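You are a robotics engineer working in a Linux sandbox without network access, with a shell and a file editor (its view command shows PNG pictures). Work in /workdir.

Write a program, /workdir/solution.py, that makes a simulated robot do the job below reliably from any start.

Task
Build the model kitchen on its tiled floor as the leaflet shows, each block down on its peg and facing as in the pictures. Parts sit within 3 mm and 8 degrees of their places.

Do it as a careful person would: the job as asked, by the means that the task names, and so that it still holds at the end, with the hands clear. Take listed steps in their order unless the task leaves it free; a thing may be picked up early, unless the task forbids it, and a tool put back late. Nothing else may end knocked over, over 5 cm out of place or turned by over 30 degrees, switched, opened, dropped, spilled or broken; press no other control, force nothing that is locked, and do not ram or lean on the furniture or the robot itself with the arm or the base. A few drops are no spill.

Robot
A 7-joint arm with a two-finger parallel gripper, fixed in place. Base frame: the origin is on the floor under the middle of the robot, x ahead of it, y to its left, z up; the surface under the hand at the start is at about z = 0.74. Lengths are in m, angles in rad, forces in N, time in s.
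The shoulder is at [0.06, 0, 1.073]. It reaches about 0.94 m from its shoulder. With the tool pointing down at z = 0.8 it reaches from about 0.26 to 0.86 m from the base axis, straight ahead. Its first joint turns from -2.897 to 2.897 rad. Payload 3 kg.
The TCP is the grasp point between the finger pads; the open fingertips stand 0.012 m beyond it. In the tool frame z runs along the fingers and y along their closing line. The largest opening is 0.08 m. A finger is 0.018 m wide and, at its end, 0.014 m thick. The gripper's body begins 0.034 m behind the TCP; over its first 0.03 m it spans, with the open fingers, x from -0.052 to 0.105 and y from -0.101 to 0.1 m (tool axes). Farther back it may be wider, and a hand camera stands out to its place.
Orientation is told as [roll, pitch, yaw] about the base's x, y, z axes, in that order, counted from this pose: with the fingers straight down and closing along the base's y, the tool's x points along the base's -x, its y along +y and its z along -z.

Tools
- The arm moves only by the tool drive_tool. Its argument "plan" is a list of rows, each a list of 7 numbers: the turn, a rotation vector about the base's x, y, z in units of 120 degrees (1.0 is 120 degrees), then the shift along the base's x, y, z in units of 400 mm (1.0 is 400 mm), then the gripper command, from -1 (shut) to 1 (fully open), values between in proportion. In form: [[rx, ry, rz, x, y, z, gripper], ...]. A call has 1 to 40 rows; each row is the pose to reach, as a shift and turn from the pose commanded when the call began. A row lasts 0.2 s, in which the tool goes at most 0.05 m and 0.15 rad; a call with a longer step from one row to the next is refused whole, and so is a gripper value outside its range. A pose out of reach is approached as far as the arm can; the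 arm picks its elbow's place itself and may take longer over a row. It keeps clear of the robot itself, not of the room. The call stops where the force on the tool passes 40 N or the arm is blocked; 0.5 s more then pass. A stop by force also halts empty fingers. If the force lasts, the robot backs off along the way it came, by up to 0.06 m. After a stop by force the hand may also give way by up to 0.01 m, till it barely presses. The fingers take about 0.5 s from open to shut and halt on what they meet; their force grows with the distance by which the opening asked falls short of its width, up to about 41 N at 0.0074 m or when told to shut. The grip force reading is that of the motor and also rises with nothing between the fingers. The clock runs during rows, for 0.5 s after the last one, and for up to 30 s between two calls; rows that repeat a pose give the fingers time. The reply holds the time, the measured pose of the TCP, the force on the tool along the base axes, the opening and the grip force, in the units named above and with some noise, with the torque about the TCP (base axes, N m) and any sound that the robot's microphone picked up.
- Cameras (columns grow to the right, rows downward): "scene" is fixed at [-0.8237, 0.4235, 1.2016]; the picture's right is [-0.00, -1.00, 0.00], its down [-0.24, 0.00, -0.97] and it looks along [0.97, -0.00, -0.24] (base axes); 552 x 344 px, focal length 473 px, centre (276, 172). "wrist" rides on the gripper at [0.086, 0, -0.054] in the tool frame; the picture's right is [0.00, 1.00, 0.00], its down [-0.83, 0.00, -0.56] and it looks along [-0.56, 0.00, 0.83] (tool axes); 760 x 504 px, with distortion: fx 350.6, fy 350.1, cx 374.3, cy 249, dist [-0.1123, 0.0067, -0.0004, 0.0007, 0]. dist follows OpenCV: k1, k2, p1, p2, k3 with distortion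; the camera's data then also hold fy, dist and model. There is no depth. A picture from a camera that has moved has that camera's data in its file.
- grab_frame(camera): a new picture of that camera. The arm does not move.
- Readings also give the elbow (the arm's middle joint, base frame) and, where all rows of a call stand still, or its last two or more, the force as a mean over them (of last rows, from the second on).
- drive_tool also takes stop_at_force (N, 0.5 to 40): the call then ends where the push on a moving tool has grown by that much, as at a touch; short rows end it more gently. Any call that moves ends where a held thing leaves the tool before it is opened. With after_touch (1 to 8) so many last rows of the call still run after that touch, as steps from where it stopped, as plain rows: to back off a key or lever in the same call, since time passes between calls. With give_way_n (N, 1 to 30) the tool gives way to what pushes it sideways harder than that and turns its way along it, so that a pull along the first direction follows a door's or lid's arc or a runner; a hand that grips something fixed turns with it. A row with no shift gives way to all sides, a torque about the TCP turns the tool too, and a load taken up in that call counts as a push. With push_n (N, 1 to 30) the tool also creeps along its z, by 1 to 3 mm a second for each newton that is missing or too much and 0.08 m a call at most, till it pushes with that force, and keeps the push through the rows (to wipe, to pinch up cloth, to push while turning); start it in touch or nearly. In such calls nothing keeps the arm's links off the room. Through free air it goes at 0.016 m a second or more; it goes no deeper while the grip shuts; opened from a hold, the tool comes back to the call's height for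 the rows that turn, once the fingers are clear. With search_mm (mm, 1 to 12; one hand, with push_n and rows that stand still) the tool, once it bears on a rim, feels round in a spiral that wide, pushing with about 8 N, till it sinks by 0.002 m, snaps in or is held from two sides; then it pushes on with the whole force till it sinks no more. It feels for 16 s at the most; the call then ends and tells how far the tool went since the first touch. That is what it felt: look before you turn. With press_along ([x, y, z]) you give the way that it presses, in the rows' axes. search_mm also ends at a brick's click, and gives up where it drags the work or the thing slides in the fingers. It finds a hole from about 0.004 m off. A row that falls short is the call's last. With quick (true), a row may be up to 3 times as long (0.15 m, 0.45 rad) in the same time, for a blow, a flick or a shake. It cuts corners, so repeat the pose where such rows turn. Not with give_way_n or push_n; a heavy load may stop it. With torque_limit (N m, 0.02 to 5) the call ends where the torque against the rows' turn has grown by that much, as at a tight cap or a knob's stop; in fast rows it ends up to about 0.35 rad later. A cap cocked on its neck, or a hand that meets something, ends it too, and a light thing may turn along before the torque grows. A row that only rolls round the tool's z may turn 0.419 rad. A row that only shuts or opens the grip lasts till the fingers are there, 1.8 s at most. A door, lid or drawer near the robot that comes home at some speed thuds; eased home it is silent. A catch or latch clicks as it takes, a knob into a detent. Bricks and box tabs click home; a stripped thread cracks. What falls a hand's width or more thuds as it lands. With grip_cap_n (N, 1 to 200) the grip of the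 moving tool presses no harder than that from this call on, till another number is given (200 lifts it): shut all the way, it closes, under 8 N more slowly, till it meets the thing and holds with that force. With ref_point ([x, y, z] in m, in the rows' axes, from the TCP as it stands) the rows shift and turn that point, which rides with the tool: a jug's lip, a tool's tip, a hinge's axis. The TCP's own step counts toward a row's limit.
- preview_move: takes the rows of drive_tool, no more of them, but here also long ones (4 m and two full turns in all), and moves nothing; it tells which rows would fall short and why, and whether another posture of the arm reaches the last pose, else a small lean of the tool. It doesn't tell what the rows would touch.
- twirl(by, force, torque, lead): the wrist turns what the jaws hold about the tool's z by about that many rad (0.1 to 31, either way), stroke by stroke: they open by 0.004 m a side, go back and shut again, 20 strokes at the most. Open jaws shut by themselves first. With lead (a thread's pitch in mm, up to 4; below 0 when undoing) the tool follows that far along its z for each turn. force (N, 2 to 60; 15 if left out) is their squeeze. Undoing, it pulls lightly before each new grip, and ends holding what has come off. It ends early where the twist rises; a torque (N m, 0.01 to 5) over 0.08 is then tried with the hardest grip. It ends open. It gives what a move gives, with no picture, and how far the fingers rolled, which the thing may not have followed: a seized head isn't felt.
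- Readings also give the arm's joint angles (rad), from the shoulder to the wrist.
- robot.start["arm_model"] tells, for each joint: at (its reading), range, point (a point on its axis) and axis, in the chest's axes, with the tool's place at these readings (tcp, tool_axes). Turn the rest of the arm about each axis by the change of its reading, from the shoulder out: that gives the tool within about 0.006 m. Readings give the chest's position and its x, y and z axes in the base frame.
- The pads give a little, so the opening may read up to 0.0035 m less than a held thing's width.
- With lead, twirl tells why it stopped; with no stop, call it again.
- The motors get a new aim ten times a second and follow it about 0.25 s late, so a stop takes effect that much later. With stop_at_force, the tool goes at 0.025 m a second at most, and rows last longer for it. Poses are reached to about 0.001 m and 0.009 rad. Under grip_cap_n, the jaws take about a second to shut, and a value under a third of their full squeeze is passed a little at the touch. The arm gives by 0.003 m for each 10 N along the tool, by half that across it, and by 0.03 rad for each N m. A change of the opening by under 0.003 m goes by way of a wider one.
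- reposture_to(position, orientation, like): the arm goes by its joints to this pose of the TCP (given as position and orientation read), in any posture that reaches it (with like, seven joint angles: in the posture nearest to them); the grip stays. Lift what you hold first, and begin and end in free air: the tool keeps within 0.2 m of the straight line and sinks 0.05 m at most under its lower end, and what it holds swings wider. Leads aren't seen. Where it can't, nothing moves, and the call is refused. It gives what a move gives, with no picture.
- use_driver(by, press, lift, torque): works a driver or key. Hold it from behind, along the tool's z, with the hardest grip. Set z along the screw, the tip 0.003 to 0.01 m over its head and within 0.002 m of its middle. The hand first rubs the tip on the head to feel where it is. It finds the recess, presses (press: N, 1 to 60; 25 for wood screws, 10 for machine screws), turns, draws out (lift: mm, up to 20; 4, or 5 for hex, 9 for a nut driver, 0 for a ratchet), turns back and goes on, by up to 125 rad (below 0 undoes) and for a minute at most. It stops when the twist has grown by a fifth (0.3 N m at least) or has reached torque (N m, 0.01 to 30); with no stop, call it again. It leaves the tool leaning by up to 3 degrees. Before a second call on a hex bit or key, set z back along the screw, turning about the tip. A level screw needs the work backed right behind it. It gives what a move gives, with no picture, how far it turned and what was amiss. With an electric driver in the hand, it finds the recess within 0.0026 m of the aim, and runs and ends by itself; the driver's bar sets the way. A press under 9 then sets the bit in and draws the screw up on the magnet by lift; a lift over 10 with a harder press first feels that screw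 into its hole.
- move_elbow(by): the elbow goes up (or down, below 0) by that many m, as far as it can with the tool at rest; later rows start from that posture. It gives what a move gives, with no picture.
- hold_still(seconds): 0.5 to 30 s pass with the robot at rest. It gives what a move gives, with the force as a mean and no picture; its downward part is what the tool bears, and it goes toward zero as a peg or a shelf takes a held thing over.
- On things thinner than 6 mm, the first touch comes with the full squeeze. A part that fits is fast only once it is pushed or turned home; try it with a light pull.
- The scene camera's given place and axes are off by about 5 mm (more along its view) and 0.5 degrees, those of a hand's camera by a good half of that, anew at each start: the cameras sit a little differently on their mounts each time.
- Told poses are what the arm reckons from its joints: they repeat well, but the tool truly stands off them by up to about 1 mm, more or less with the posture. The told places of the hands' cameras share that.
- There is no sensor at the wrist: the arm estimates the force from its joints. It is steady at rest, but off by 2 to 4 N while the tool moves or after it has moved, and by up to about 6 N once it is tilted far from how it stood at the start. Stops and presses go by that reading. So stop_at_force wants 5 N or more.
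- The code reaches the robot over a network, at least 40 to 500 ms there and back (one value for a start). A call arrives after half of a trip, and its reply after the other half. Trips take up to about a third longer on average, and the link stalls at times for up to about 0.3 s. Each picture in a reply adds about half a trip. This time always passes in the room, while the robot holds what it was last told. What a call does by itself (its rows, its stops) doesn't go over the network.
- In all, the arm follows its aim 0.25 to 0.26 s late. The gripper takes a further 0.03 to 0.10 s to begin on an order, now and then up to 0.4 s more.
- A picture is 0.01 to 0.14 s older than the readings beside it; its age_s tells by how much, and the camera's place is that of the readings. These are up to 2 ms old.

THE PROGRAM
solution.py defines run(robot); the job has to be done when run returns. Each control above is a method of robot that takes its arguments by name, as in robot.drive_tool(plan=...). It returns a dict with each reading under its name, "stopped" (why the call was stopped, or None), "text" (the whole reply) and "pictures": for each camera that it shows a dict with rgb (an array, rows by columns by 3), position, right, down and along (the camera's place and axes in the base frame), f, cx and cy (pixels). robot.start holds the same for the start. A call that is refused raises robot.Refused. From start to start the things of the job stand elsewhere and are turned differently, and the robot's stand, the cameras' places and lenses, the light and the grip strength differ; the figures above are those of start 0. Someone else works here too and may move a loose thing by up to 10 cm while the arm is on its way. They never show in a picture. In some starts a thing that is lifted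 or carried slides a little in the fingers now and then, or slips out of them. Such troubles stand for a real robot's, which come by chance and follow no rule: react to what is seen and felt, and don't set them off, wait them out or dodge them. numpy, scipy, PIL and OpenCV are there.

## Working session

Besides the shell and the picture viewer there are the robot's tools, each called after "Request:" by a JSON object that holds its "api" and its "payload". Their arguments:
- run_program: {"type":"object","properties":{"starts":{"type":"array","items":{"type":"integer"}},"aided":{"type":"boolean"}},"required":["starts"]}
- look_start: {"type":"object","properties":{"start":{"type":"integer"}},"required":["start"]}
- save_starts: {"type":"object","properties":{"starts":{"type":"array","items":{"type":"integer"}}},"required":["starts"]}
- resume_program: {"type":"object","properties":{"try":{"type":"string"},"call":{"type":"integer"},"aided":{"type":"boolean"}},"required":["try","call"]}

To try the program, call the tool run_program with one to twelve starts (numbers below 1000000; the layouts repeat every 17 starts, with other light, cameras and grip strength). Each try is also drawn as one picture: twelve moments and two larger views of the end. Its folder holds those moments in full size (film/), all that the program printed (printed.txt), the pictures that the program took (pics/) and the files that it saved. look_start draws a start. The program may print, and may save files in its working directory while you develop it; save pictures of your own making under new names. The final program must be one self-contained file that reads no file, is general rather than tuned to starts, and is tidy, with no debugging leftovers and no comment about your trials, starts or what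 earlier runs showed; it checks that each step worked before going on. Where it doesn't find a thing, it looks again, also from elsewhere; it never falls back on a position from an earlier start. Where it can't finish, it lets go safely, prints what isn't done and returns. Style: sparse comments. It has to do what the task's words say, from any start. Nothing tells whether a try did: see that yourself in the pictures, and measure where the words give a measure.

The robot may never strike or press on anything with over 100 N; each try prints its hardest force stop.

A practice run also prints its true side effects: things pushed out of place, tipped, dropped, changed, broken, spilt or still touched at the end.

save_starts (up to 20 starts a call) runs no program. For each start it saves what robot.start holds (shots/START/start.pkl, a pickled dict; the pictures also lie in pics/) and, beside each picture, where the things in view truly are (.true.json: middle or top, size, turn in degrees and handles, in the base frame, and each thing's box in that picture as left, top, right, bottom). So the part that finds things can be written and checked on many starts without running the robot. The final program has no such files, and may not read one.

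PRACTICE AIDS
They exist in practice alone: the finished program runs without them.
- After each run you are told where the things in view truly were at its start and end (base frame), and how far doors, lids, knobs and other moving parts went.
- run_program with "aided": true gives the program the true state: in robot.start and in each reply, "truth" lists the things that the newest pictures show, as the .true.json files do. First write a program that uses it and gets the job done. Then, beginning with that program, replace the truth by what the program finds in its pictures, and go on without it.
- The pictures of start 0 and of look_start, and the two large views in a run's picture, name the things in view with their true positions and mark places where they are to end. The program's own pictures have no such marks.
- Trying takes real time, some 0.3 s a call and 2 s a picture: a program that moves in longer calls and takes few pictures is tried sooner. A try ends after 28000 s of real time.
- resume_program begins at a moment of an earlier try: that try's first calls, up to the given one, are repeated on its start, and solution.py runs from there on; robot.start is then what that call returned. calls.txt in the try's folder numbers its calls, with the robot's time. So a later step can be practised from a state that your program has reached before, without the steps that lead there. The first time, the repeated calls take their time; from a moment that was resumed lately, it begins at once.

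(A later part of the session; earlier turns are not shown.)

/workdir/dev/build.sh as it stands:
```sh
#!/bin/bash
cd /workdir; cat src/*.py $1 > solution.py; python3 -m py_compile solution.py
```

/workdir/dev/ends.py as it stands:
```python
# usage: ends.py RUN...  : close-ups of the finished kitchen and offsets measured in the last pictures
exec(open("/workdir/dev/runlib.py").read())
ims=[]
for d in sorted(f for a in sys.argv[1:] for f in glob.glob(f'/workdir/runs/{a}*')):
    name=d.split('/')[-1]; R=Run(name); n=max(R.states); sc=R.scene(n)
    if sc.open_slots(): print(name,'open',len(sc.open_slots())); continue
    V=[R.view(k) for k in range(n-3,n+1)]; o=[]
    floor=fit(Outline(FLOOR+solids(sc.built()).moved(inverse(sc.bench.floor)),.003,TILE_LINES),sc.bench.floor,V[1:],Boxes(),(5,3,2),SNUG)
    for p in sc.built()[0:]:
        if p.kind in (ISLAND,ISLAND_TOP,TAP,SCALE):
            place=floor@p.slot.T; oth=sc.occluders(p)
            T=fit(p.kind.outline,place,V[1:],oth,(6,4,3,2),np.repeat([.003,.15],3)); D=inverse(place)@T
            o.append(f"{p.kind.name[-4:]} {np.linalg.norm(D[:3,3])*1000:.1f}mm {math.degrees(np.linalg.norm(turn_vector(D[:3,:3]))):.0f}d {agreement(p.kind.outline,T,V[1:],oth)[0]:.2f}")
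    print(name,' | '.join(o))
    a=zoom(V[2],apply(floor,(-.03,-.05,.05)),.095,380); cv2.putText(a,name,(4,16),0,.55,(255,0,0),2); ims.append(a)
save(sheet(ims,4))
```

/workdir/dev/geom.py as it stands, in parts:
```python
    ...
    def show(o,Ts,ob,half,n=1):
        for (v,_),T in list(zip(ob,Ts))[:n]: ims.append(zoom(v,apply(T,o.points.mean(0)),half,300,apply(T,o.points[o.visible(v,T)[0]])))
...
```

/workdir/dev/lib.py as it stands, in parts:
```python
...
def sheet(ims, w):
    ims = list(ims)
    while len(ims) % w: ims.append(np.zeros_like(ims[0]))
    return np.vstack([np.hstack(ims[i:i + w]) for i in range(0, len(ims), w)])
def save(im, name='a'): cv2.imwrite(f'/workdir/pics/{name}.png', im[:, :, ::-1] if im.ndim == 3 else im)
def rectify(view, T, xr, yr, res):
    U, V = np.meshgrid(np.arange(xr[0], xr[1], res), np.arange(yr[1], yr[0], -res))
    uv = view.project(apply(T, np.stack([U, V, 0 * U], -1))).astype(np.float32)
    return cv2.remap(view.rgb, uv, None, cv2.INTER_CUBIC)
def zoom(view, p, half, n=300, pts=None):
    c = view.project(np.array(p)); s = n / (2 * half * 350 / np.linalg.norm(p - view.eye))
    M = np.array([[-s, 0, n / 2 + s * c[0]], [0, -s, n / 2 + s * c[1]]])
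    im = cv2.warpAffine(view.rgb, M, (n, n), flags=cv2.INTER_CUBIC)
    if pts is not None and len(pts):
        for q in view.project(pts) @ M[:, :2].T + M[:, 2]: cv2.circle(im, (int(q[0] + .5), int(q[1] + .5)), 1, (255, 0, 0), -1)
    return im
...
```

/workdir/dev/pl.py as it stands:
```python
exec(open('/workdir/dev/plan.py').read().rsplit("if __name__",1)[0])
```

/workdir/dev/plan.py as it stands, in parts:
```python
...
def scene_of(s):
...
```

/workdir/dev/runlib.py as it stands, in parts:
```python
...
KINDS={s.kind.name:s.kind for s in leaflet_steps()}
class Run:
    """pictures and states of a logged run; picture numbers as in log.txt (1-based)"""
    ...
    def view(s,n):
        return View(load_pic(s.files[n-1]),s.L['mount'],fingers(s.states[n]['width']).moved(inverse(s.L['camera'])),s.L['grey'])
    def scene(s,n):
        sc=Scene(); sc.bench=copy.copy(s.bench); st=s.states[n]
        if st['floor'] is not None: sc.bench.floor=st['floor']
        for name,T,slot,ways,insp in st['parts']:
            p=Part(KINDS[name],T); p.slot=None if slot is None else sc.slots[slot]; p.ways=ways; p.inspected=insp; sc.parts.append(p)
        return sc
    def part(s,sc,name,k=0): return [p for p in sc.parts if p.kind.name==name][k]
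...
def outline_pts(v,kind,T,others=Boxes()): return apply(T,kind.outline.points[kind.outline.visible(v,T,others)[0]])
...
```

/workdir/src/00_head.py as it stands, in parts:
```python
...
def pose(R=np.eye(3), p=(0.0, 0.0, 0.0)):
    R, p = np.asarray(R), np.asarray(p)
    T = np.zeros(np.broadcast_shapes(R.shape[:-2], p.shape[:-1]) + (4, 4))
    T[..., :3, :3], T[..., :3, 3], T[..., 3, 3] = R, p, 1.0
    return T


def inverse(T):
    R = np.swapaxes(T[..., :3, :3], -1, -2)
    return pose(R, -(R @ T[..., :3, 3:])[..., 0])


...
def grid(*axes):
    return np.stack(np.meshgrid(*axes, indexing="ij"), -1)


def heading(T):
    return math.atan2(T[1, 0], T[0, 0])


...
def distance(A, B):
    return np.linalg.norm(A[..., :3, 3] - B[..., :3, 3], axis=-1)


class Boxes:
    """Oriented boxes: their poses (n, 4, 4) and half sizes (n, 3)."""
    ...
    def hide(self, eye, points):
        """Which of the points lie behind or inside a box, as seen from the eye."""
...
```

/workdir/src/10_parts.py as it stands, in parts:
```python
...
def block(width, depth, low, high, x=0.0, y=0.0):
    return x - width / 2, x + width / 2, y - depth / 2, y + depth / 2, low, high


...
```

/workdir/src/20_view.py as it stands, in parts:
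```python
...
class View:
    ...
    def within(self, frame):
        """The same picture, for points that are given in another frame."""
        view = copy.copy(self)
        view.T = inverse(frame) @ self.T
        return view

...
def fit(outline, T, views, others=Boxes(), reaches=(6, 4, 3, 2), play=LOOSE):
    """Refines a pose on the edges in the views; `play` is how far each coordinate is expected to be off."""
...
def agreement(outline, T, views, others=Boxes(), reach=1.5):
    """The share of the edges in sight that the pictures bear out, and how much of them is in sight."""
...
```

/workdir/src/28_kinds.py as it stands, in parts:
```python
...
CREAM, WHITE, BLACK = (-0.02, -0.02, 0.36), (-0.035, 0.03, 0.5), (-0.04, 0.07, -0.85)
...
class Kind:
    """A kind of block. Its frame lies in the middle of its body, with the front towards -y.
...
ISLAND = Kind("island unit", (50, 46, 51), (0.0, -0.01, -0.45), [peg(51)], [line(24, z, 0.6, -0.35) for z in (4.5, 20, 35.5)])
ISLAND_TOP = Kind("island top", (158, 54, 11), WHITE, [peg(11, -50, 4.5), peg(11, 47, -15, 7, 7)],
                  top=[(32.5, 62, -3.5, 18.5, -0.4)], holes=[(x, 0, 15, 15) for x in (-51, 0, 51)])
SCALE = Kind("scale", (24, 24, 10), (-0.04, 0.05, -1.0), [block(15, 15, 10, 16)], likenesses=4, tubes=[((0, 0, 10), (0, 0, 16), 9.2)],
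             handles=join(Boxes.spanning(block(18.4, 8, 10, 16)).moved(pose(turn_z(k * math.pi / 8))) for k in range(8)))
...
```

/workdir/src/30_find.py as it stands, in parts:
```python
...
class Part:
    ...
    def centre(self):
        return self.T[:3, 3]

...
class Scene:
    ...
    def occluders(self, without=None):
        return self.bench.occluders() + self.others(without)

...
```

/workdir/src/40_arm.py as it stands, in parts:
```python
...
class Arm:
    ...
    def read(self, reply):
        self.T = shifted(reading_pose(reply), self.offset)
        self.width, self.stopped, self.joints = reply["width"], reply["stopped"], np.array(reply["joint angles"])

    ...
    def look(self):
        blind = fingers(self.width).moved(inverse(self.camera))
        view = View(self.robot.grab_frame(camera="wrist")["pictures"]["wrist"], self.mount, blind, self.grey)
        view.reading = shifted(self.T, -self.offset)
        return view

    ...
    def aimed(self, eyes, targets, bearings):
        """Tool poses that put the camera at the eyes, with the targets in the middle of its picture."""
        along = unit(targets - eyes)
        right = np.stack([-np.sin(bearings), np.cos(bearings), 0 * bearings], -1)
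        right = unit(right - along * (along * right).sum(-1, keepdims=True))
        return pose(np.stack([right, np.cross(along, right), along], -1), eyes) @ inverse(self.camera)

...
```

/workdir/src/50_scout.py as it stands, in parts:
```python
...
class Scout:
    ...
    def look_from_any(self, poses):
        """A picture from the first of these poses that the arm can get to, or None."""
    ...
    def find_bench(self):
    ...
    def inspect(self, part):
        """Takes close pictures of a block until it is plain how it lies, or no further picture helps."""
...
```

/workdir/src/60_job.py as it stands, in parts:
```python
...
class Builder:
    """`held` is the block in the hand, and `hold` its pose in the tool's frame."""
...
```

View /workdir/pics/a.png

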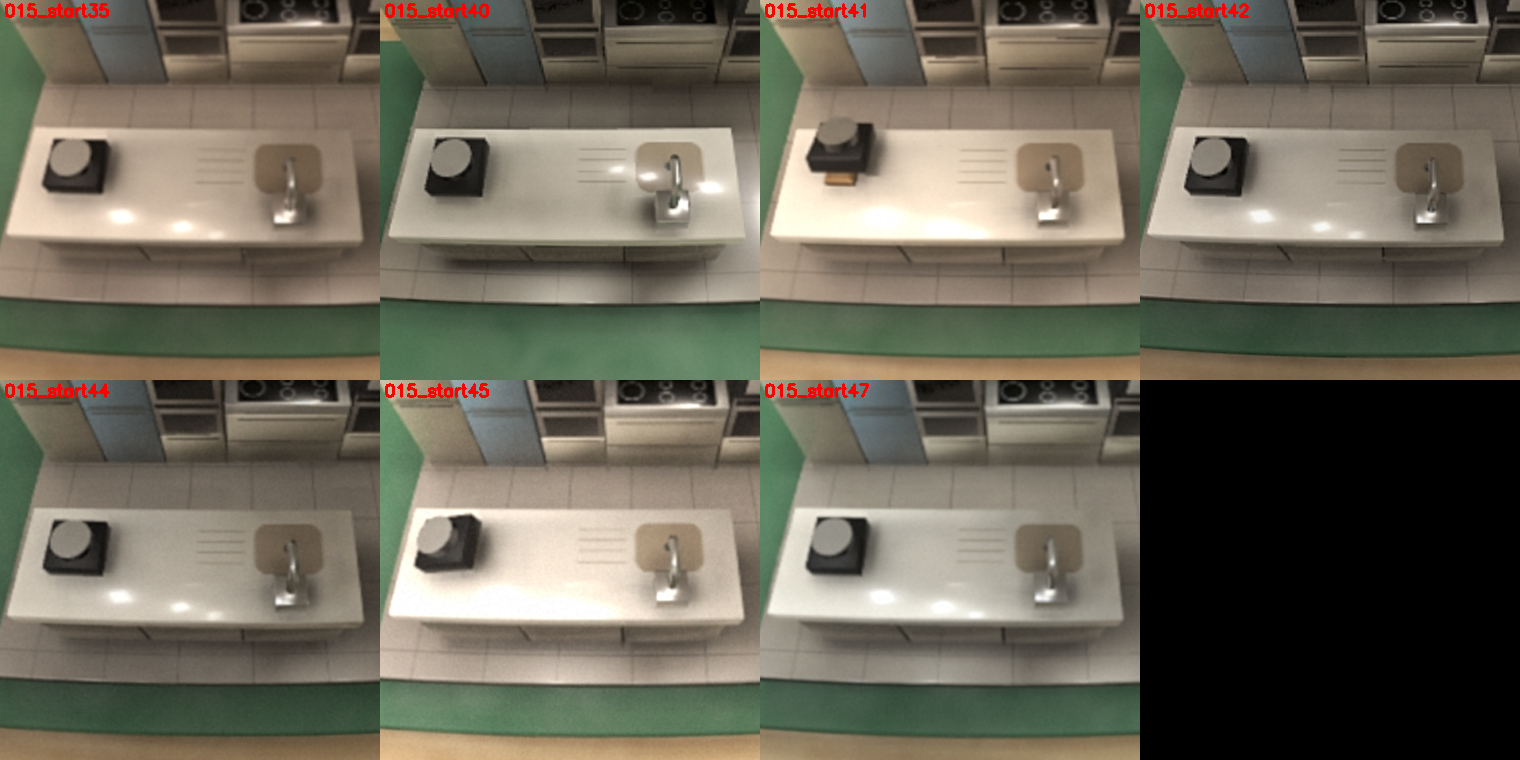

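```bash
cd /workdir; for s in 41 45; do echo == $s; awk '/take <scale/{f=1} f' runs/015_start$s/log.txt | cut -c1-200 | tail -42; done
```

```text
== 41
  568 t=1265 cpu=180 n=13 {'stop_at_force': 8} [0.6836, 0.3481, 0.7723] w 0.0458 F [1.0, 0.9, -1.5] q 0.6 1.1 -0.0 1.1 -0.1 1.2 -0.5  
  569 t=1266 cpu=180 n=2 {'stop_at_force': 8} [0.6839, 0.3478, 0.7685] w 0.0458 F [0.4, 0.5, -1.0] q 0.6 1.1 -0.0 1.2 -0.1 1.1 -0.5  
  570 t=1267 cpu=180 n=1  [0.684, 0.3477, 0.7686] w 0.0252 F [0.6, 0.2, -0.8] q 0.6 1.1 -0.0 1.2 -0.1 1.1 -0.5  
  571 t=1269 cpu=180 n=4  [0.6836, 0.3477, 0.7935] w 0.0252 F [0.5, 0.5, -2.2] q 0.6 1.0 -0.0 1.2 -0.1 1.2 -0.5  
  572 pic 149
# check_hold  =>  share 0.50 d [ 2.4 -0.1 -2.6] rot [ 0.  20.8 -0.1]
# put (-80.5,-45.5,67.0 y-90.0 t0.0) slot
  573 t=1277 cpu=183 n=19  [0.389, 0.332, 0.8643] w 0.0252 F [0.9, 1.1, -2.3] q 0.7 0.1 0.1 2.6 -0.0 0.3 0.0  
  574 pic 150
# check_hold  =>  share 0.59 d [ 2.8  0.1 -3. ] rot [ 0.  20.1 -0.1]
  575 t=1281 cpu=186 n=4 {'stop_at_force': 8} [0.3888, 0.3323, 0.8568] w 0.0252 F [-0.8, 1.2, 4.4] q 0.7 0.2 0.1 2.6 -0.0 0.3 0.0  
  576 t=1282 cpu=186 n=1 {'stop_at_force': 8} [0.3896, 0.333, 0.855] w 0.0253 F [-1.1, 2.7, 4.7] q 0.7 0.2 0.1 2.6 -0.0 0.3 0.0  
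  577 t=1283 cpu=186 n=2  [0.3903, 0.3323, 0.8548] w 0.0253 F [-1.6, 2.8, 3.8] q 0.7 0.2 0.1 2.6 -0.0 0.3 0.0  
  578 t=1284 cpu=186 n=2  [0.3903, 0.3318, 0.8547] w 0.0253 F [-0.2, 2.5, 3.3] q 0.7 0.2 0.1 2.6 -0.0 0.3 0.0  
  579 t=1285 cpu=186 n=2  [0.3902, 0.3307, 0.8547] w 0.0253 F [0.1, 1.3, 1.1] q 0.7 0.2 0.1 2.6 -0.0 0.3 0.0  
  580 t=1287 cpu=186 n=16 {'stop_at_force': 7} [0.3907, 0.3314, 0.8501] w 0.0253 F [-0.2, -0.4, -1.0] q 0.7 0.2 0.1 2.6 -0.0 0.3 0.0 stopped in row 7: the force on the tool changed by as much as was a
  581 t=1289 cpu=186 n=13 {'stop_at_force': 7} [0.3894, 0.3305, 0.849] w 0.0253 F [-0.2, -0.2, -1.0] q 0.7 0.2 0.1 2.6 -0.0 0.3 0.0 stopped in row 4: the force on the tool changed by as much as was as
  582 t=1290 cpu=186 n=12 {'stop_at_force': 7} [0.3893, 0.3305, 0.8487] w 0.0253 F [-0.5, 0.5, 1.2] q 0.7 0.2 0.1 2.6 -0.0 0.3 0.0 stopped in row 4: the force on the tool changed by as much as was ask
# lower (-80.0,-45.1,67.9 y-89.8 t0.1) => 0.0026 (-79.3,-46.6,70.5 y-89.8 t0.1)
  583 t=1292 cpu=186 n=4  [0.3907, 0.3321, 0.8639] w 0.0253 F [1.1, -0.5, -2.1] q 0.7 0.1 0.1 2.6 -0.0 0.3 0.0  
  584 pic 151
# check_hold  =>  share 0.69 d [ 0.8 -0.  29.4] rot [ 0.  -3.2 -0.2]
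  585 t=1304 cpu=189 n=35 {'stop_at_force': 8} [0.4028, 0.3451, 0.8827] w 0.0253 F [0.3, -2.0, -0.7] q 0.7 0.3 0.1 2.2 -0.0 1.0 0.0  
  586 t=1305 cpu=189 n=2 {'stop_at_force': 8} [0.3987, 0.3402, 0.8826] w 0.0253 F [0.9, 0.2, -1.5] q 0.7 0.3 0.1 2.2 -0.0 1.0 0.0  
  587 t=1306 cpu=189 n=2  [0.3992, 0.3415, 0.8824] w 0.0253 F [0.8, -0.1, -2.0] q 0.7 0.3 0.1 2.2 -0.0 1.0 0.0  
  588 t=1307 cpu=189 n=2  [0.3986, 0.3403, 0.8826] w 0.0253 F [0.6, -0.4, -1.4] q 0.7 0.3 0.1 2.2 -0.0 1.0 0.0  
  589 t=1308 cpu=189 n=2  [0.4, 0.341, 0.8826] w 0.0253 F [0.6, -0.8, -0.8] q 0.7 0.3 0.1 2.2 -0.0 1.0 0.0  
  590 t=1312 cpu=189 n=17 {'stop_at_force': 7} [0.3999, 0.3412, 0.8581] w 0.0253 F [0.8, 0.4, -0.8] q 0.7 0.3 0.1 2.2 -0.0 0.9 0.0  
# lower (-79.7,-45.0,68.2 y-90.0 t0.3) => -0.0154 (-79.4,-44.2,52.8 y-89.9 t0.4)
  591 t=1314 cpu=189 n=1  [0.3999, 0.3412, 0.8582] w 0.0373 F [1.0, -0.3, -1.3] q 0.7 0.3 0.1 2.2 -0.0 0.9 0.0  
  592 t=1316 cpu=189 n=6  [0.4133, 0.3539, 0.915] w 0.0373 F [0.8, -0.1, -1.1] q 0.7 0.2 0.1 2.1 -0.0 1.1 0.0  
  593 pic 152
# misfit <scale (-79.7,-45.0,68.2 y-90.0 t0.3) riv0> slot  => (-80.5,-46.1,67.2 y-89.3 t0.4) 0.3084 0.0017 
# check_kitchen 
  594 t=1317 cpu=189 n=1  [0.4134, 0.3546, 0.9352] w 0.0373 F [1.7, -0.5, -2.3] q 0.7 0.2 0.1 2.1 -0.0 1.1 0.0  
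  595 t=1321 cpu=190 n=14  [0.3783, 0.3203, 0.9904] w 0.0798 F [0.0, 0.4, -0.8] q 0.7 -0.2 0.1 2.5 -0.1 0.7 0.6  
  596 pic 153
  597 t=1324 cpu=190 n=11  [0.4416, 0.2707, 0.9815] w 0.0798 F [0.6, 0.6, -1.1] q 0.7 -0.1 -0.1 2.5 -0.0 0.8 -0.2  
  598 pic 154
  599 t=1328 cpu=190 n=11  [0.4917, 0.2067, 0.9893] w 0.0798 F [0.4, 1.0, -2.5] q 0.6 -0.1 -0.2 2.4 0.1 0.8 -1.0  
  600 pic 155
# absent <scale (-80.5,-45.5,67.0 y-0.0 t0.0) riv0>  => False 0.32 1.50
== 45
# take <scale (321.0,-124.2,-10.6 y-34.4 t22.0) riv0> grasp(w24 c0.33 at[ 0. -0. 11.] z[ 0.   -0.26 -0.97] x[ 0.  -1.   0.3])
  588 t=1355 cpu=193 n=31  [0.5437, 0.1244, 0.8205] w 0.036 F [1.7, -0.3, 2.1] q 0.2 0.3 0.0 2.4 0.2 0.5 -1.0  
  589 t=1358 cpu=193 n=13  [0.5356, 0.1138, 0.8235] w 0.036 F [1.7, 1.2, 1.8] q 0.3 0.3 -0.0 2.4 0.6 0.4 -0.5  
  590 pic 153
#     refit (321.1,-125.3,-10.5 y-33.7 t29.8) 0.6212
#     refit (320.6,-124.2,-11.0 y-28.0 t33.2) 0.7372
# !! take the scale lies otherwise than it seemed
  591 t=1361 cpu=193 n=7 {'stop_at_force': 8} [0.5355, 0.1141, 0.8532] w 0.036 F [2.5, 0.6, 0.9] q 0.3 0.2 -0.1 2.5 0.5 0.4 -0.4  
# take <scale (320.6,-124.2,-11.0 y-28.0 t33.2) riv0> grasp(w24 c0.24 at[ 0.  3. 12.] z[ 0.   -0.26 -0.97] x[ 0.  -1.   0.3])
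  592 t=1365 cpu=194 n=8  [0.531, 0.1045, 0.8219] w 0.03 F [2.2, 0.2, 2.8] q 0.1 0.3 0.2 2.5 1.1 0.3 -1.0  
  593 pic 154
#     refit (320.8,-122.3,-11.7 y-25.1 t37.3) 0.5855
#     refit (320.5,-124.4,-11.1 y-26.7 t32.8) 0.6473
  594 t=1367 cpu=194 n=1  [0.5307, 0.107, 0.8169] w 0.03 F [3.6, 1.4, 1.5] q 0.1 0.3 0.2 2.5 1.1 0.3 -1.1  
  595 t=1370 cpu=194 n=13 {'stop_at_force': 8} [0.5388, 0.1241, 0.7699] w 0.03 F [2.8, 0.2, 2.2] q 0.1 0.5 0.2 2.4 1.2 0.2 -1.2  
  596 t=1372 cpu=194 n=3 {'stop_at_force': 8} [0.5388, 0.1261, 0.7664] w 0.03 F [2.7, -0.7, 3.2] q 0.1 0.5 0.2 2.4 1.2 0.2 -1.2  
  597 t=1373 cpu=194 n=1  [0.5387, 0.1261, 0.7663] w 0.0252 F [2.9, -0.2, 2.6] q 0.1 0.5 0.2 2.4 1.2 0.2 -1.2  
  598 t=1374 cpu=194 n=4  [0.5384, 0.1259, 0.7908] w 0.0252 F [2.4, 0.3, 1.5] q 0.1 0.4 0.2 2.4 1.1 0.2 -1.1  
  599 pic 155
# check_hold  =>  share 0.51 d [-0.3  0.6 -1.1] rot [ 0.  -0.1 -0. ]
# put (-80.5,-45.5,67.0 y-0.0 t0.0) slot
  600 t=1382 cpu=197 n=19  [0.3144, 0.4699, 0.862] w 0.0252 F [1.4, 0.0, 0.5] q 1.0 0.4 0.1 2.1 0.1 0.9 0.2  
  601 pic 156
# check_hold  =>  share 0.53 d [-0.3  0.6 -0.9] rot [ 0.1 -0.1 -0. ]
  602 t=1388 cpu=200 n=3 {'stop_at_force': 8} [0.3146, 0.4705, 0.853] w 0.0252 F [1.4, 0.1, 1.5] q 1.0 0.4 0.1 2.1 0.1 0.9 0.2  
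  603 t=1389 cpu=200 n=1 {'stop_at_force': 8} [0.3152, 0.4712, 0.8533] w 0.0252 F [1.9, -0.2, 0.9] q 1.0 0.4 0.1 2.1 0.1 0.9 0.2  
  604 t=1392 cpu=200 n=16 {'stop_at_force': 7} [0.3152, 0.4714, 0.8452] w 0.0252 F [0.5, -0.6, 1.9] q 1.0 0.4 0.1 2.1 0.1 0.9 0.2 stopped in row 10: the force on the tool changed by as much as was ask
# lower (-80.4,-44.8,67.6 y0.1 t0.4) => 0.0008 (-80.7,-44.4,68.4 y0.1 t0.7)
  605 t=1393 cpu=200 n=1  [0.3152, 0.4714, 0.8452] w 0.0372 F [1.4, -0.2, 0.6] q 1.0 0.4 0.1 2.1 0.1 0.9 0.2  
  606 t=1395 cpu=200 n=6  [0.3271, 0.4822, 0.9017] w 0.0372 F [3.2, -0.1, 0.8] q 1.0 0.4 0.1 2.0 0.1 1.1 0.2  
  607 pic 157
# creep [-0.1  0.2  0.6]
# misfit <scale (-80.4,-44.8,67.6 y0.1 t0.4) riv0> slot  => (-80.6,-43.5,68.5 y2.4 t0.9) 0.4922 0.0023 
# check_kitchen 
  608 t=1397 cpu=200 n=1  [0.3269, 0.4822, 0.9349] w 0.0372 F [1.9, 0.6, 1.2] q 1.0 0.3 0.1 2.0 0.1 1.1 0.2  
  609 t=1400 cpu=201 n=13  [0.3064, 0.4633, 0.9894] w 0.08 F [3.0, 0.5, 1.8] q 1.1 0.0 0.0 2.3 -0.1 0.8 1.0  
  610 pic 158
  611 t=1404 cpu=201 n=11  [0.3703, 0.4128, 0.9805] w 0.08 F [2.4, 0.6, 0.9] q 1.0 0.0 -0.0 2.3 0.0 0.8 0.1  
  612 pic 159
  613 t=1408 cpu=201 n=11  [0.4204, 0.3497, 0.9887] w 0.08 F [2.1, -0.1, 1.3] q 0.9 -0.0 -0.1 2.4 0.1 0.8 -0.7  
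  614 pic 160
# absent <scale (-80.5,-45.5,67.0 y-0.0 t0.0) riv0>  => False 0.39 1.12
```

```bash
cd /workdir; cat > dev/show.py <<'E'
# usage: show.py RUN KIND half n1 n2 ... : zoom on a part (held or in the scene) with the believed outline
exec(open("/workdir/dev/runlib.py").read())
R=Run(sys.argv[1]); kind=KINDS[sys.argv[2]]; half=float(sys.argv[3]); ims=[]
for n in map(int,sys.argv[4:]):
    v=R.view(n); st=R.states[n]; nx=R.states.get(n+1,st); sc=R.scene(n)
    if st['held']==kind.name: T=v.told@inverse(R.L['camera'])@(nx['hold'] if nx['hold'] is not None else st['hold'])
    else:
        ps=[p for p in sc.parts if p.kind is kind] or [p for p in R.scene(n+1).parts if p.kind is kind]
        T=min(ps,key=lambda p:distance(p.T,st['T'])).T
    a=zoom(v,T[:3,3],half,300); cv2.putText(a,f'{sys.argv[1][4:]} {n}',(4,16),0,.5,(255,0,0),1)
    ims.append(np.vstack([a,zoom(v,T[:3,3],half,300,outline_pts(v,kind,T))]))
save(sheet(ims,min(5,len(ims))),os.environ.get('O','a'))
E
python3 dev/show.py 015_start41 scale .035 148 149 150 151 152; O=b python3 dev/show.py 015_start45 scale .035 153 154 155 156 157; python3 -c "
import cv2,numpy as np
cv2.imwrite('pics/a.png',np.vstack([cv2.imread('pics/a.png'),cv2.imread('pics/b.png')]))"; grep -n -B3 -A12 "inspect <scale" runs/015_start41/log.txt | grep '#' | cut -c1-200; grep -A3 "take <scale" runs/015_start41/log.txt | cut -c1-200
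```

```text
884-# misfit <tap (16.6,-65.4,68.4 y0.1 t0.1) riv0> slot  => (17.4,-65.9,68.0 y-0.6 t0.4) 0.5500 0.0010 
885:# inspect <scale (120.3,171.8,-9.6 y-160.4 t1.5) riv4>
896-#     find_small 1.4057 <scale (120.4,171.6,-9.9 y18.9 t1.2) riv4>
897-#     refind_small (120.3,171.6,-10.0 y-71.2 t1.3) 0.7793
# take <scale (120.3,171.6,-9.9 y-71.1 t2.2) riv0> grasp(w24 c0.17 at[-10.   0.  12.] z[ 0.26  0.   -0.97] x[1.  0.  0.3])
  564 t=1254 cpu=180 n=0 {'by': 0.3} [0.6874, 0.3383, 0.8255] w 0.0798 F [-0.3, 0.1, -1.2] q 0.2 0.9 0.4 1.3 -0.3 1.1 -2.5  
  565 t=1260 cpu=180 n=25  [0.6923, 0.3594, 0.8265] w 0.0458 F [1.0, -0.3, -1.0] q 0.5 1.0 -0.0 1.1 -0.1 1.3 -0.5  
  566 pic 148
```

View /workdir/pics/a.png

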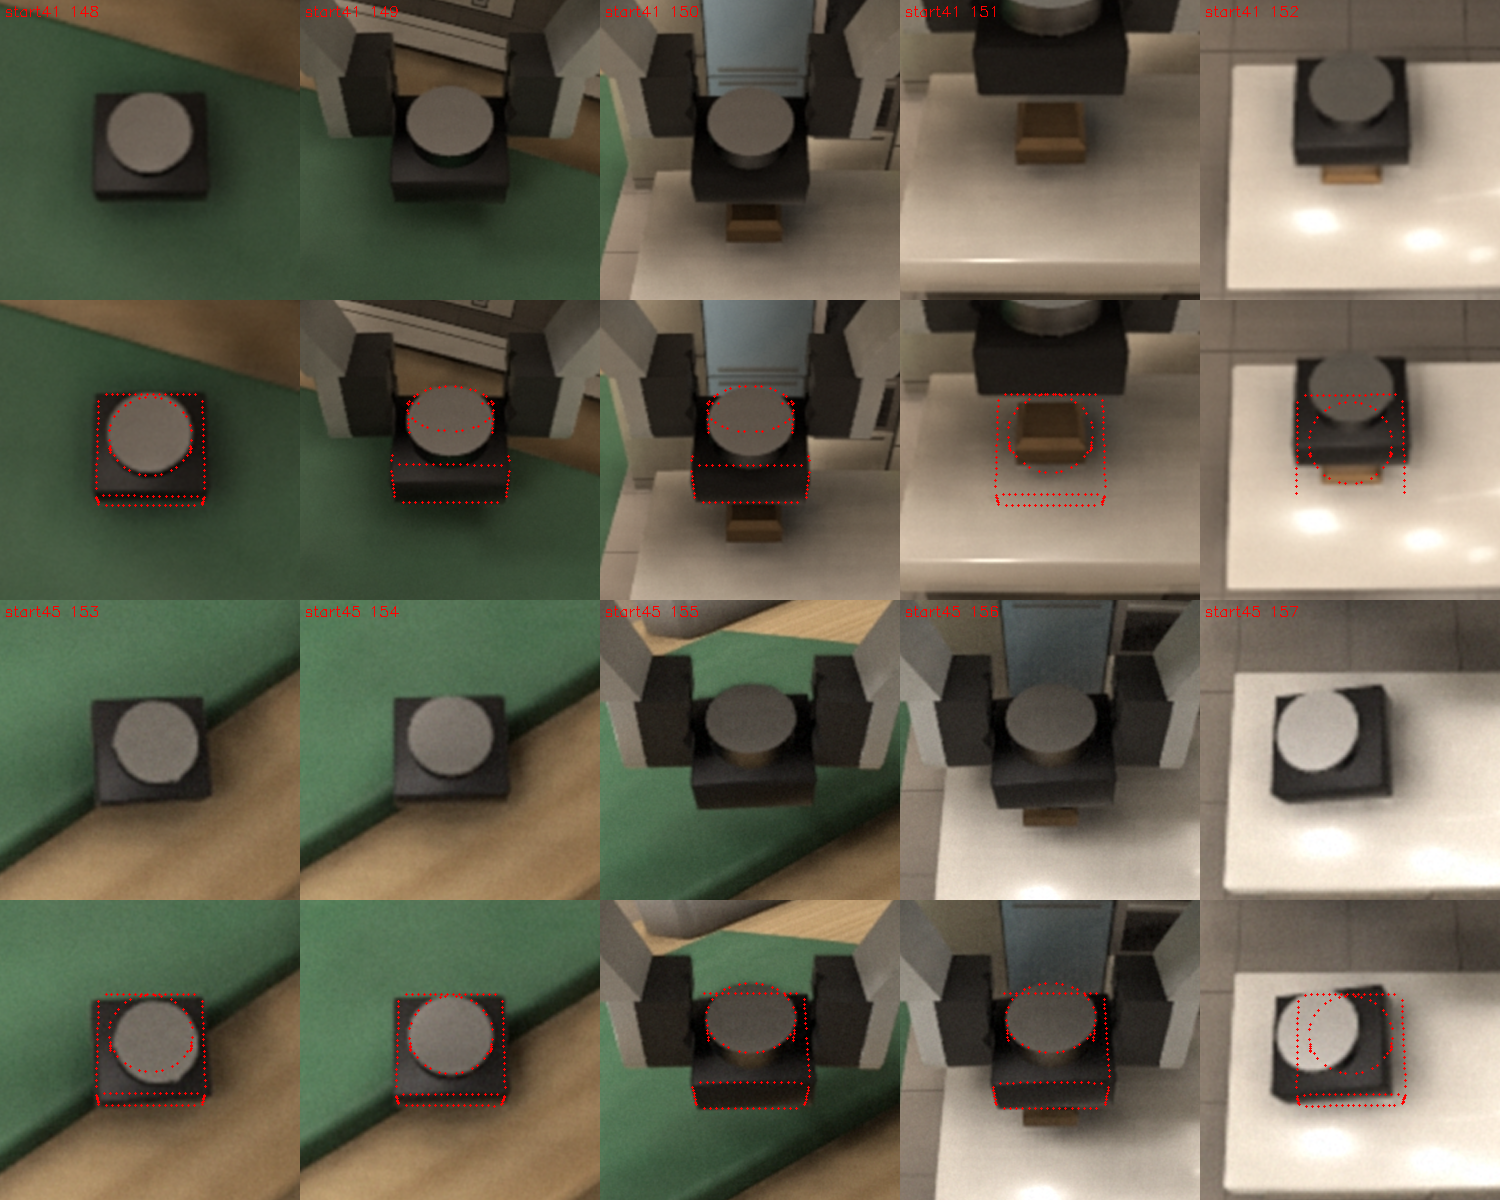

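```bash
cd /workdir; cat > /tmp/t.py <<'E'
exec(open("dev/runlib.py").read())
from scipy.optimize import minimize
data=[]
for s in (35,40,42,44,47):
    R=Run(f'015_start{s}'); n=max(R.states); sc=R.scene(n); p=R.part(sc,'scale'); top=R.part(sc,'island top')
    V=[R.view(k) for k in range(n-3,n+1)]
    # per-view correction from the island top itself
    W=[]
    for v in V:
        Tt=fit(ISLAND_TOP.outline,top.T,[v],sc.occluders(top),(5,3,2,2),np.repeat([.0015,.005],3)); W.append(v.within(Tt))
    data.append(W)
def build(w,h,r,H):
    k=Kind("scale",(w,w,h),BLACK,[block(15,15,h,H)],likenesses=4,tubes=[((0,0,h),(0,0,H),r)]); return k
def sc(x):
    k=build(*x); t=0; P=[]
    for W in data:
        T=pose(p=(-.05,.0045,.0055+k.half[2])); T=fit(k.outline,T,W,Boxes(),(4,3,2),np.array([.002,.002,1e-5,1e-4,1e-4,.05]))
        t+=agreement(k.outline,T,W,Boxes(),1.0)[0]; P.append(T[:2,3])
    return t/len(data),np.mean(P,0)*1000
x=np.array([24,10,9.2,16.]); print(sc(x))
for it in range(2):
  for i,vals in enumerate((np.arange(23,28,.5),np.arange(7,13,.5),np.arange(8.5,11,.25),np.arange(14,20,.5))):
    r=[]
    for v in vals: y=x.copy(); y[i]=v; r.append(sc(y)[0])
    x[i]=vals[np.argmax(r)]; print(i,x,np.round(r,2))
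print(sc(x))
E
python3 /tmp/t.py; grep -h "take <scale" -A9 runs/01[45]*/log.txt | grep -B1 "pic" | grep -o "w 0.02[0-9]*" | sort | uniq -c;  grep -h "take <tap" -A11 runs/01[45]*/log.txt | grep -B1 "pic" | grep -o "w 0.0[01][0-9]*" | sort | uniq -c
```

```text
(np.float64(0.6894297879467335), array([-50.1914,   4.6107]))
0 [24.  10.   9.2 16. ] [0.62 0.66 0.69 0.69 0.64 0.57 0.49 0.4  0.36 0.32]
1 [24.  10.   9.2 16. ] [0.61 0.62 0.64 0.65 0.67 0.69 0.69 0.68 0.68 0.66 0.64 0.62]
2 [24.   10.    9.25 16.  ] [0.64 0.67 0.68 0.69 0.68 0.65 0.61 0.59 0.58 0.57]
3 [24.   10.    9.25 16.  ] [0.64 0.65 0.67 0.68 0.69 0.69 0.67 0.66 0.65 0.64 0.64 0.63]
0 [24.   10.    9.25 16.  ] [0.62 0.66 0.69 0.69 0.64 0.57 0.49 0.4  0.37 0.32]
1 [24.   10.    9.25 16.  ] [0.6  0.62 0.64 0.65 0.67 0.68 0.69 0.68 0.68 0.66 0.63 0.61]
2 [24.   10.    9.25 16.  ] [0.64 0.67 0.68 0.69 0.68 0.65 0.61 0.59 0.58 0.57]
3 [24.   10.    9.25 16.  ] [0.64 0.65 0.67 0.68 0.69 0.69 0.67 0.66 0.65 0.64 0.64 0.63]
(np.float64(0.6899287075319951), array([-50.2085,   4.6192]))
      1 w 0.0297
      1 w 0.0032
      1 w 0.0034
      1 w 0.0132
      1 w 0.0133
      5 w 0.0135
      4 w 0.0136
      4 w 0.0137
```

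```bash
cd /workdir; grep -h "# misfit" runs/015*/log.txt | sed 's/# misfit <//; s/ (.*=> (.*) / /' | awk '{o=$NF; s=$(NF-1); $NF="";$(NF-1)=""; a[$0]=a[$0] sprintf(" %.2f/%.1f",s,o*1000)} END{for(k in a) print k,a[k]}'; echo; grep -h "# lower\|# put" runs/015*/log.txt | awk '/# put/{slot=($NF=="slot")} /# lower/{for(i=1;i<=NF;i++) if($i=="=>") v=$(i+1); if(slot) s=s sprintf(" %.1f",v*1000); else a=a sprintf(" %.1f",v*1000)} END{print "slot",s; print "aside",a}'
```

```text
low drawer    0.69/1.0 0.71/0.8 0.93/1.0 0.79/0.9 0.70/0.8 0.76/1.5 0.78/0.9 0.77/1.2 0.68/0.8 0.80/1.3 0.76/0.8 0.82/0.9 0.70/0.9 0.64/1.7
cupboard    0.55/1.1 0.73/0.6 0.84/0.6 0.86/0.8 0.77/1.2 0.84/1.2 0.90/0.9 0.77/1.0 0.70/1.0 0.87/0.6 0.71/0.9 0.78/0.3 0.85/0.8 0.75/0.2
coffee machine    0.93/1.5 0.95/0.3 0.94/1.4 0.96/1.0 0.89/0.6 0.94/1.1 0.88/1.5
island top    0.89/1.8 0.93/0.9 0.90/1.1 0.92/1.4 0.91/2.2 0.90/1.5 0.89/1.5
hob    0.68/1.4 0.91/0.7 0.77/1.3 0.78/1.4 0.74/1.2 0.84/1.0 0.73/1.1
tap    0.76/1.2 0.72/1.3 0.55/1.0 0.65/1.2 0.64/1.1 0.65/1.3 0.64/1.0
oven    0.74/0.9 0.84/0.8 0.68/1.0 0.72/0.7 0.65/0.7 0.77/0.8 0.72/1.1
scale    0.60/1.7 0.80/0.5 0.31/1.7 0.79/0.9 0.54/1.8 0.49/2.3 0.76/1.2
larder    0.64/1.7 0.70/1.3 0.76/1.0 0.75/0.6 0.73/1.0 0.79/1.4 0.75/1.3 0.78/0.9 0.74/1.4 0.90/0.6 0.74/1.6 0.79/0.8 0.69/1.8 0.77/1.3
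fridge    0.67/1.6 0.72/0.8 0.71/0.8 0.74/1.3 0.13/2.6 0.73/1.2 0.70/1.0 0.69/1.2
hood    0.77/1.3 0.74/0.8 0.80/0.7 0.78/1.0 0.84/4.0 0.71/0.9 0.70/0.5 0.78/1.4
splashback    0.86/0.7 0.92/0.9 0.85/1.0 0.92/1.3 0.88/1.0 0.87/1.0 0.88/1.9
island unit    0.75/1.5 0.80/1.4 0.85/1.7 0.82/1.2 0.79/0.9 0.84/1.1 0.80/1.3 0.81/1.1 0.86/1.1 0.82/1.5 0.83/1.0 0.91/1.0 0.76/1.6 0.83/1.2 0.87/1.4 0.82/0.9 0.80/1.5 0.89/1.4 0.67/1.6 0.80/1.2 0.89/1.1
wide drawer    0.58/0.8 0.74/1.6 0.58/0.9 0.73/0.8 0.72/0.9 0.60/0.7 0.58/0.9

slot  -0.3 0.4 0.1 -0.1 0.9 1.1 0.7 4.4 -0.1 0.7 1.4 0.6 0.7 -0.3 -0.1 -0.6 -0.6 -1.1 5.6 5.9 0.1 7.6 7.6 1.5 -0.5 5.1 4.3 -0.4 0.3 0.1 -0.1 0.2 0.6 -0.2 0.5 0.9 0.3 0.9 0.5 0.1 -0.4 -0.4 0.3 6.3 0.5 0.2 -0.4 0.5 -0.2 -0.5 -0.4 0.5 0.1 0.0 0.5 0.6 0.4 0.8 0.3 0.2 -0.4 -0.5 -0.2 1.0 2.6 -15.4 -0.3 -0.1 0.2 4.2 -0.3 -0.5 -0.1 0.2 -0.1 -0.2 0.2 0.6 0.4 0.0 -0.4 -0.3 0.1 -0.4 1.2 6.6 0.9 -0.0 0.3 -0.5 5.3 -0.4 0.4 -0.2 -0.1 0.5 0.4 0.6 0.7 8.3 13.9 0.4 0.1 5.0 0.6 0.5 -0.0 -0.7 0.2 0.0 6.6 6.6 1.0 7.3 7.2 0.5 -0.2 0.1 -0.1 0.9 -0.2 0.2 -0.4 -0.7 0.1 0.1 0.7 0.8 0.2 -0.2 -0.6 -0.3 -0.7 0.9 0.8 4.7 -0.0 0.4 -0.2 -0.2 5.6 5.8 -0.5 -0.1 0.5 -0.3 0.8 -0.9 0.8 0.4 0.5 -0.6 -0.9 -0.2 -0.4 -0.7 5.0 1.1
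aside  0.4 0.5 -0.7 0.6 1.0 1.7 -0.0 -0.0 0.8 0.1 0.8 0.3 0.7 -0.7 0.6 -0.1 0.1 0.5 0.5 -0.5 0.2 0.0 0.4 0.9 0.1 0.0 0.2 0.5 -0.3 0.6 1.9 -0.5 0.4 -0.4 0.1 1.6 0.4 0.6 -0.0 0.2 0.8 0.5 1.1 1.5
```

```bash
cd /workdir; for f in runs/01[345]*/log.txt; do echo -n "$f: "; awk '/take <scale/{f=1; printf "%s ", $8" "$9} f&&/check_hold/{print w; f=0} / w 0/{for(i=1;i<=NF;i++) if($i=="w") w=$(i+1)}' $f | tr '\n' ';'; echo; done
cat > /tmp/t.py <<'E'
exec(open("dev/runlib.py").read())
ims=[]
for s in (35,40,42,44,47):
    R=Run(f'015_start{s}'); n=max(R.states); sc=R.scene(n); p=R.part(sc,'scale'); top=R.part(sc,'island top')
    W=[]
    for v in [R.view(k) for k in range(n-3,n+1)]:
        Tt=fit(ISLAND_TOP.outline,top.T,[v],sc.occluders(top),(5,3,2,2),np.repeat([.0015,.005],3)); W.append(v.within(Tt))
    res={}
    for w,d in itertools.product(np.arange(22,27.5,.5),repeat=2):
        k=Kind("scale",(w,d,10),BLACK,[block(15,15,10,16)],likenesses=4,tubes=[((0,0,10),(0,0,16),9.25)])
        T=pose(p=(-.05,.0045,.0055+k.half[2])); T=fit(k.outline,T,W,Boxes(),(4,3,2),np.array([.002,.002,1e-5,1e-4,1e-4,.05]))
        res[w,d]=agreement(k.outline,T,W,Boxes(),1.0)[0]
    b=max(res,key=res.get); print(s,b,round(res[b],2),round(res[24,24],2))
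    for v in W[:1]+W[2:3]:
        im=rectify(v,pose(p=(-.05,.0045,.0155)),(-.02,.02),(-.02,.02),.04/300)[:300,:300].copy()
        cv2.rectangle(im,(60,60),(240,240),(255,0,0),1); ims.append(im)
save(sheet(ims[::2]+ims[1::2],5))
E
python3 /tmp/t.py
```

```text
runs/013_start0/log.txt: 
runs/013_start5/log.txt: 
runs/014_start1/log.txt: 
runs/014_start10/log.txt: 
runs/014_start11/log.txt: 
runs/014_start2/log.txt: grasp(w24 c0.24 0.0235;
runs/014_start3/log.txt: 
runs/014_start4/log.txt: grasp(w24 c0.25 0.0234;
runs/015_start35/log.txt: grasp(w24 c0.16 0.0252;grasp(w24 c0.33 0.0254;
runs/015_start37/log.txt: 
runs/015_start40/log.txt: grasp(w24 c0.33 0.0236;
runs/015_start41/log.txt: grasp(w24 c0.17 0.0252;
runs/015_start42/log.txt: grasp(w24 c0.25 0.0234;
runs/015_start44/log.txt: grasp(w24 c0.33 0.0253;
runs/015_start45/log.txt: grasp(w24 c0.33 grasp(w24 c0.24 0.0252;
runs/015_start47/log.txt: grasp(w24 c0.33 0.0237;
35 (np.float64(25.5), np.float64(23.0)) 0.81 0.64
40 (np.float64(23.5), np.float64(25.5)) 0.81 0.72
42 (np.float64(23.5), np.float64(25.0)) 0.82 0.72
44 (np.float64(25.5), np.float64(23.0)) 0.82 0.65
47 (np.float64(23.5), np.float64(25.0)) 0.79 0.72
```

View /workdir/pics/a.png

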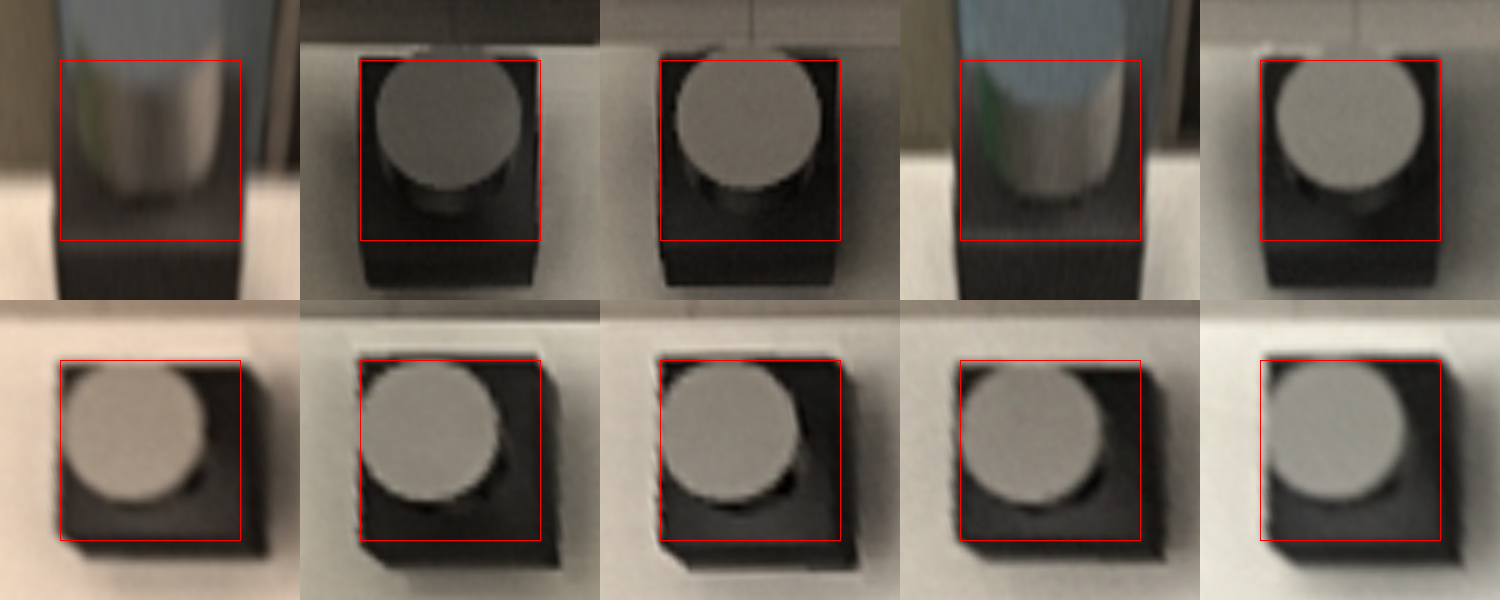

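```bash
cd /workdir; cat > dev/e8.py <<'E'

import pickle
def run(robot):
    B = Builder(robot); arm, scene, scout = B.arm, B.scene, B.scout
    scout.find_bench(); out = []; names = {}
    grab = robot.grab_frame
    class Spy:
        def __getattr__(s, n): return getattr(robot, n)
        def grab_frame(s, **k):
            r = grab(**k)
            for t in r.get('truth', []): names[t['name']] = t
            out.append([t['name'] for t in r.get('truth', [])])
            return r
    arm.robot = Spy(); views = []
    part = [p for p in scene.parts if p.kind is SCALE][0]
    scout.inspect(part)
    for k in range(4):
        away, el, az = grid((0.115, 0.13, 0.15, 0.18), np.radians((22, 30, 38, 46)), heading(part.T) + k * math.pi / 2 + np.array([0, .3, -.3, .6, -.6])).reshape(-1, 3).T
        eyes = part.centre - away[:, None] * np.column_stack([np.cos(el) * np.cos(az), np.cos(el) * np.sin(az), -np.sin(el)])
        poses = arm.aimed(eyes, part.centre, az)
        ok = ~np.array([scene.occluders(part).hide(e, part.centre[None])[0] for e in eyes])
        v = scout.look_from_any(poses[ok])
        if v:
            for i in range(3): views.append((k, v.rgb, v.T, v.focal, v.centre, v.dist)); v = arm.look()
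    print([len(o) for o in out]); print({n: t for n, t in names.items() if not any(w in n for w in ('drawer', 'tall', 'unit', 'hob', 'splash', 'hood', 'oven', 'coffee', 'cupboard', 'floor'))})
    pickle.dump(dict(T=part.T, views=views, names=names), open('log.pkl', 'wb'))
E
dev/build.sh dev/e8.py; python3 - <<'E'
exec(open("/workdir/dev/pl.py").read())
for s in range(17,34):
    sc,arm=scene_of(s); o=[]
    for p in sc.parts:
        if p.kind is SCALE: o=(round(np.linalg.norm((p.centre-arm.chain.shoulder)[:2]),2), round(p.T[2,2],2), round(min(distance(p.T,q.T) for q in sc.parts if q is not p),2))
    print(s%17,o,end='; ')
E
```

```text
0 (np.float64(0.78), np.float64(0.95), np.float64(0.11)); 1 (np.float64(0.88), np.float64(1.0), np.float64(0.07)); 2 (np.float64(0.69), np.float64(1.0), np.float64(0.12)); 3 (np.float64(0.75), np.float64(0.96), np.float64(0.06)); 4 (np.float64(0.76), np.float64(0.95), np.float64(0.05)); 5 (np.float64(0.72), np.float64(1.0), np.float64(0.16)); 6 (np.float64(0.67), np.float64(1.0), np.float64(0.1)); 7 (np.float64(0.71), np.float64(1.0), np.float64(0.1)); 8 (np.float64(0.33), np.float64(1.0), np.float64(0.2)); 9 (np.float64(0.67), np.float64(1.0), np.float64(0.19)); 10 (np.float64(0.7), np.float64(1.0), np.float64(0.1)); 11 (np.float64(0.5), np.float64(0.91), np.float64(0.13)); 12 (np.float64(0.43), np.float64(1.0), np.float64(0.08)); 13 (np.float64(0.55), np.float64(1.0), np.float64(0.11)); 14 (np.float64(0.87), np.float64(1.0), np.float64(0.11)); 15 (np.float64(0.7), np.float64(1.0), np.float64(0.1)); 16 (np.float64(0.68), np.float64(1.0), np.float64(0.11)); 
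```

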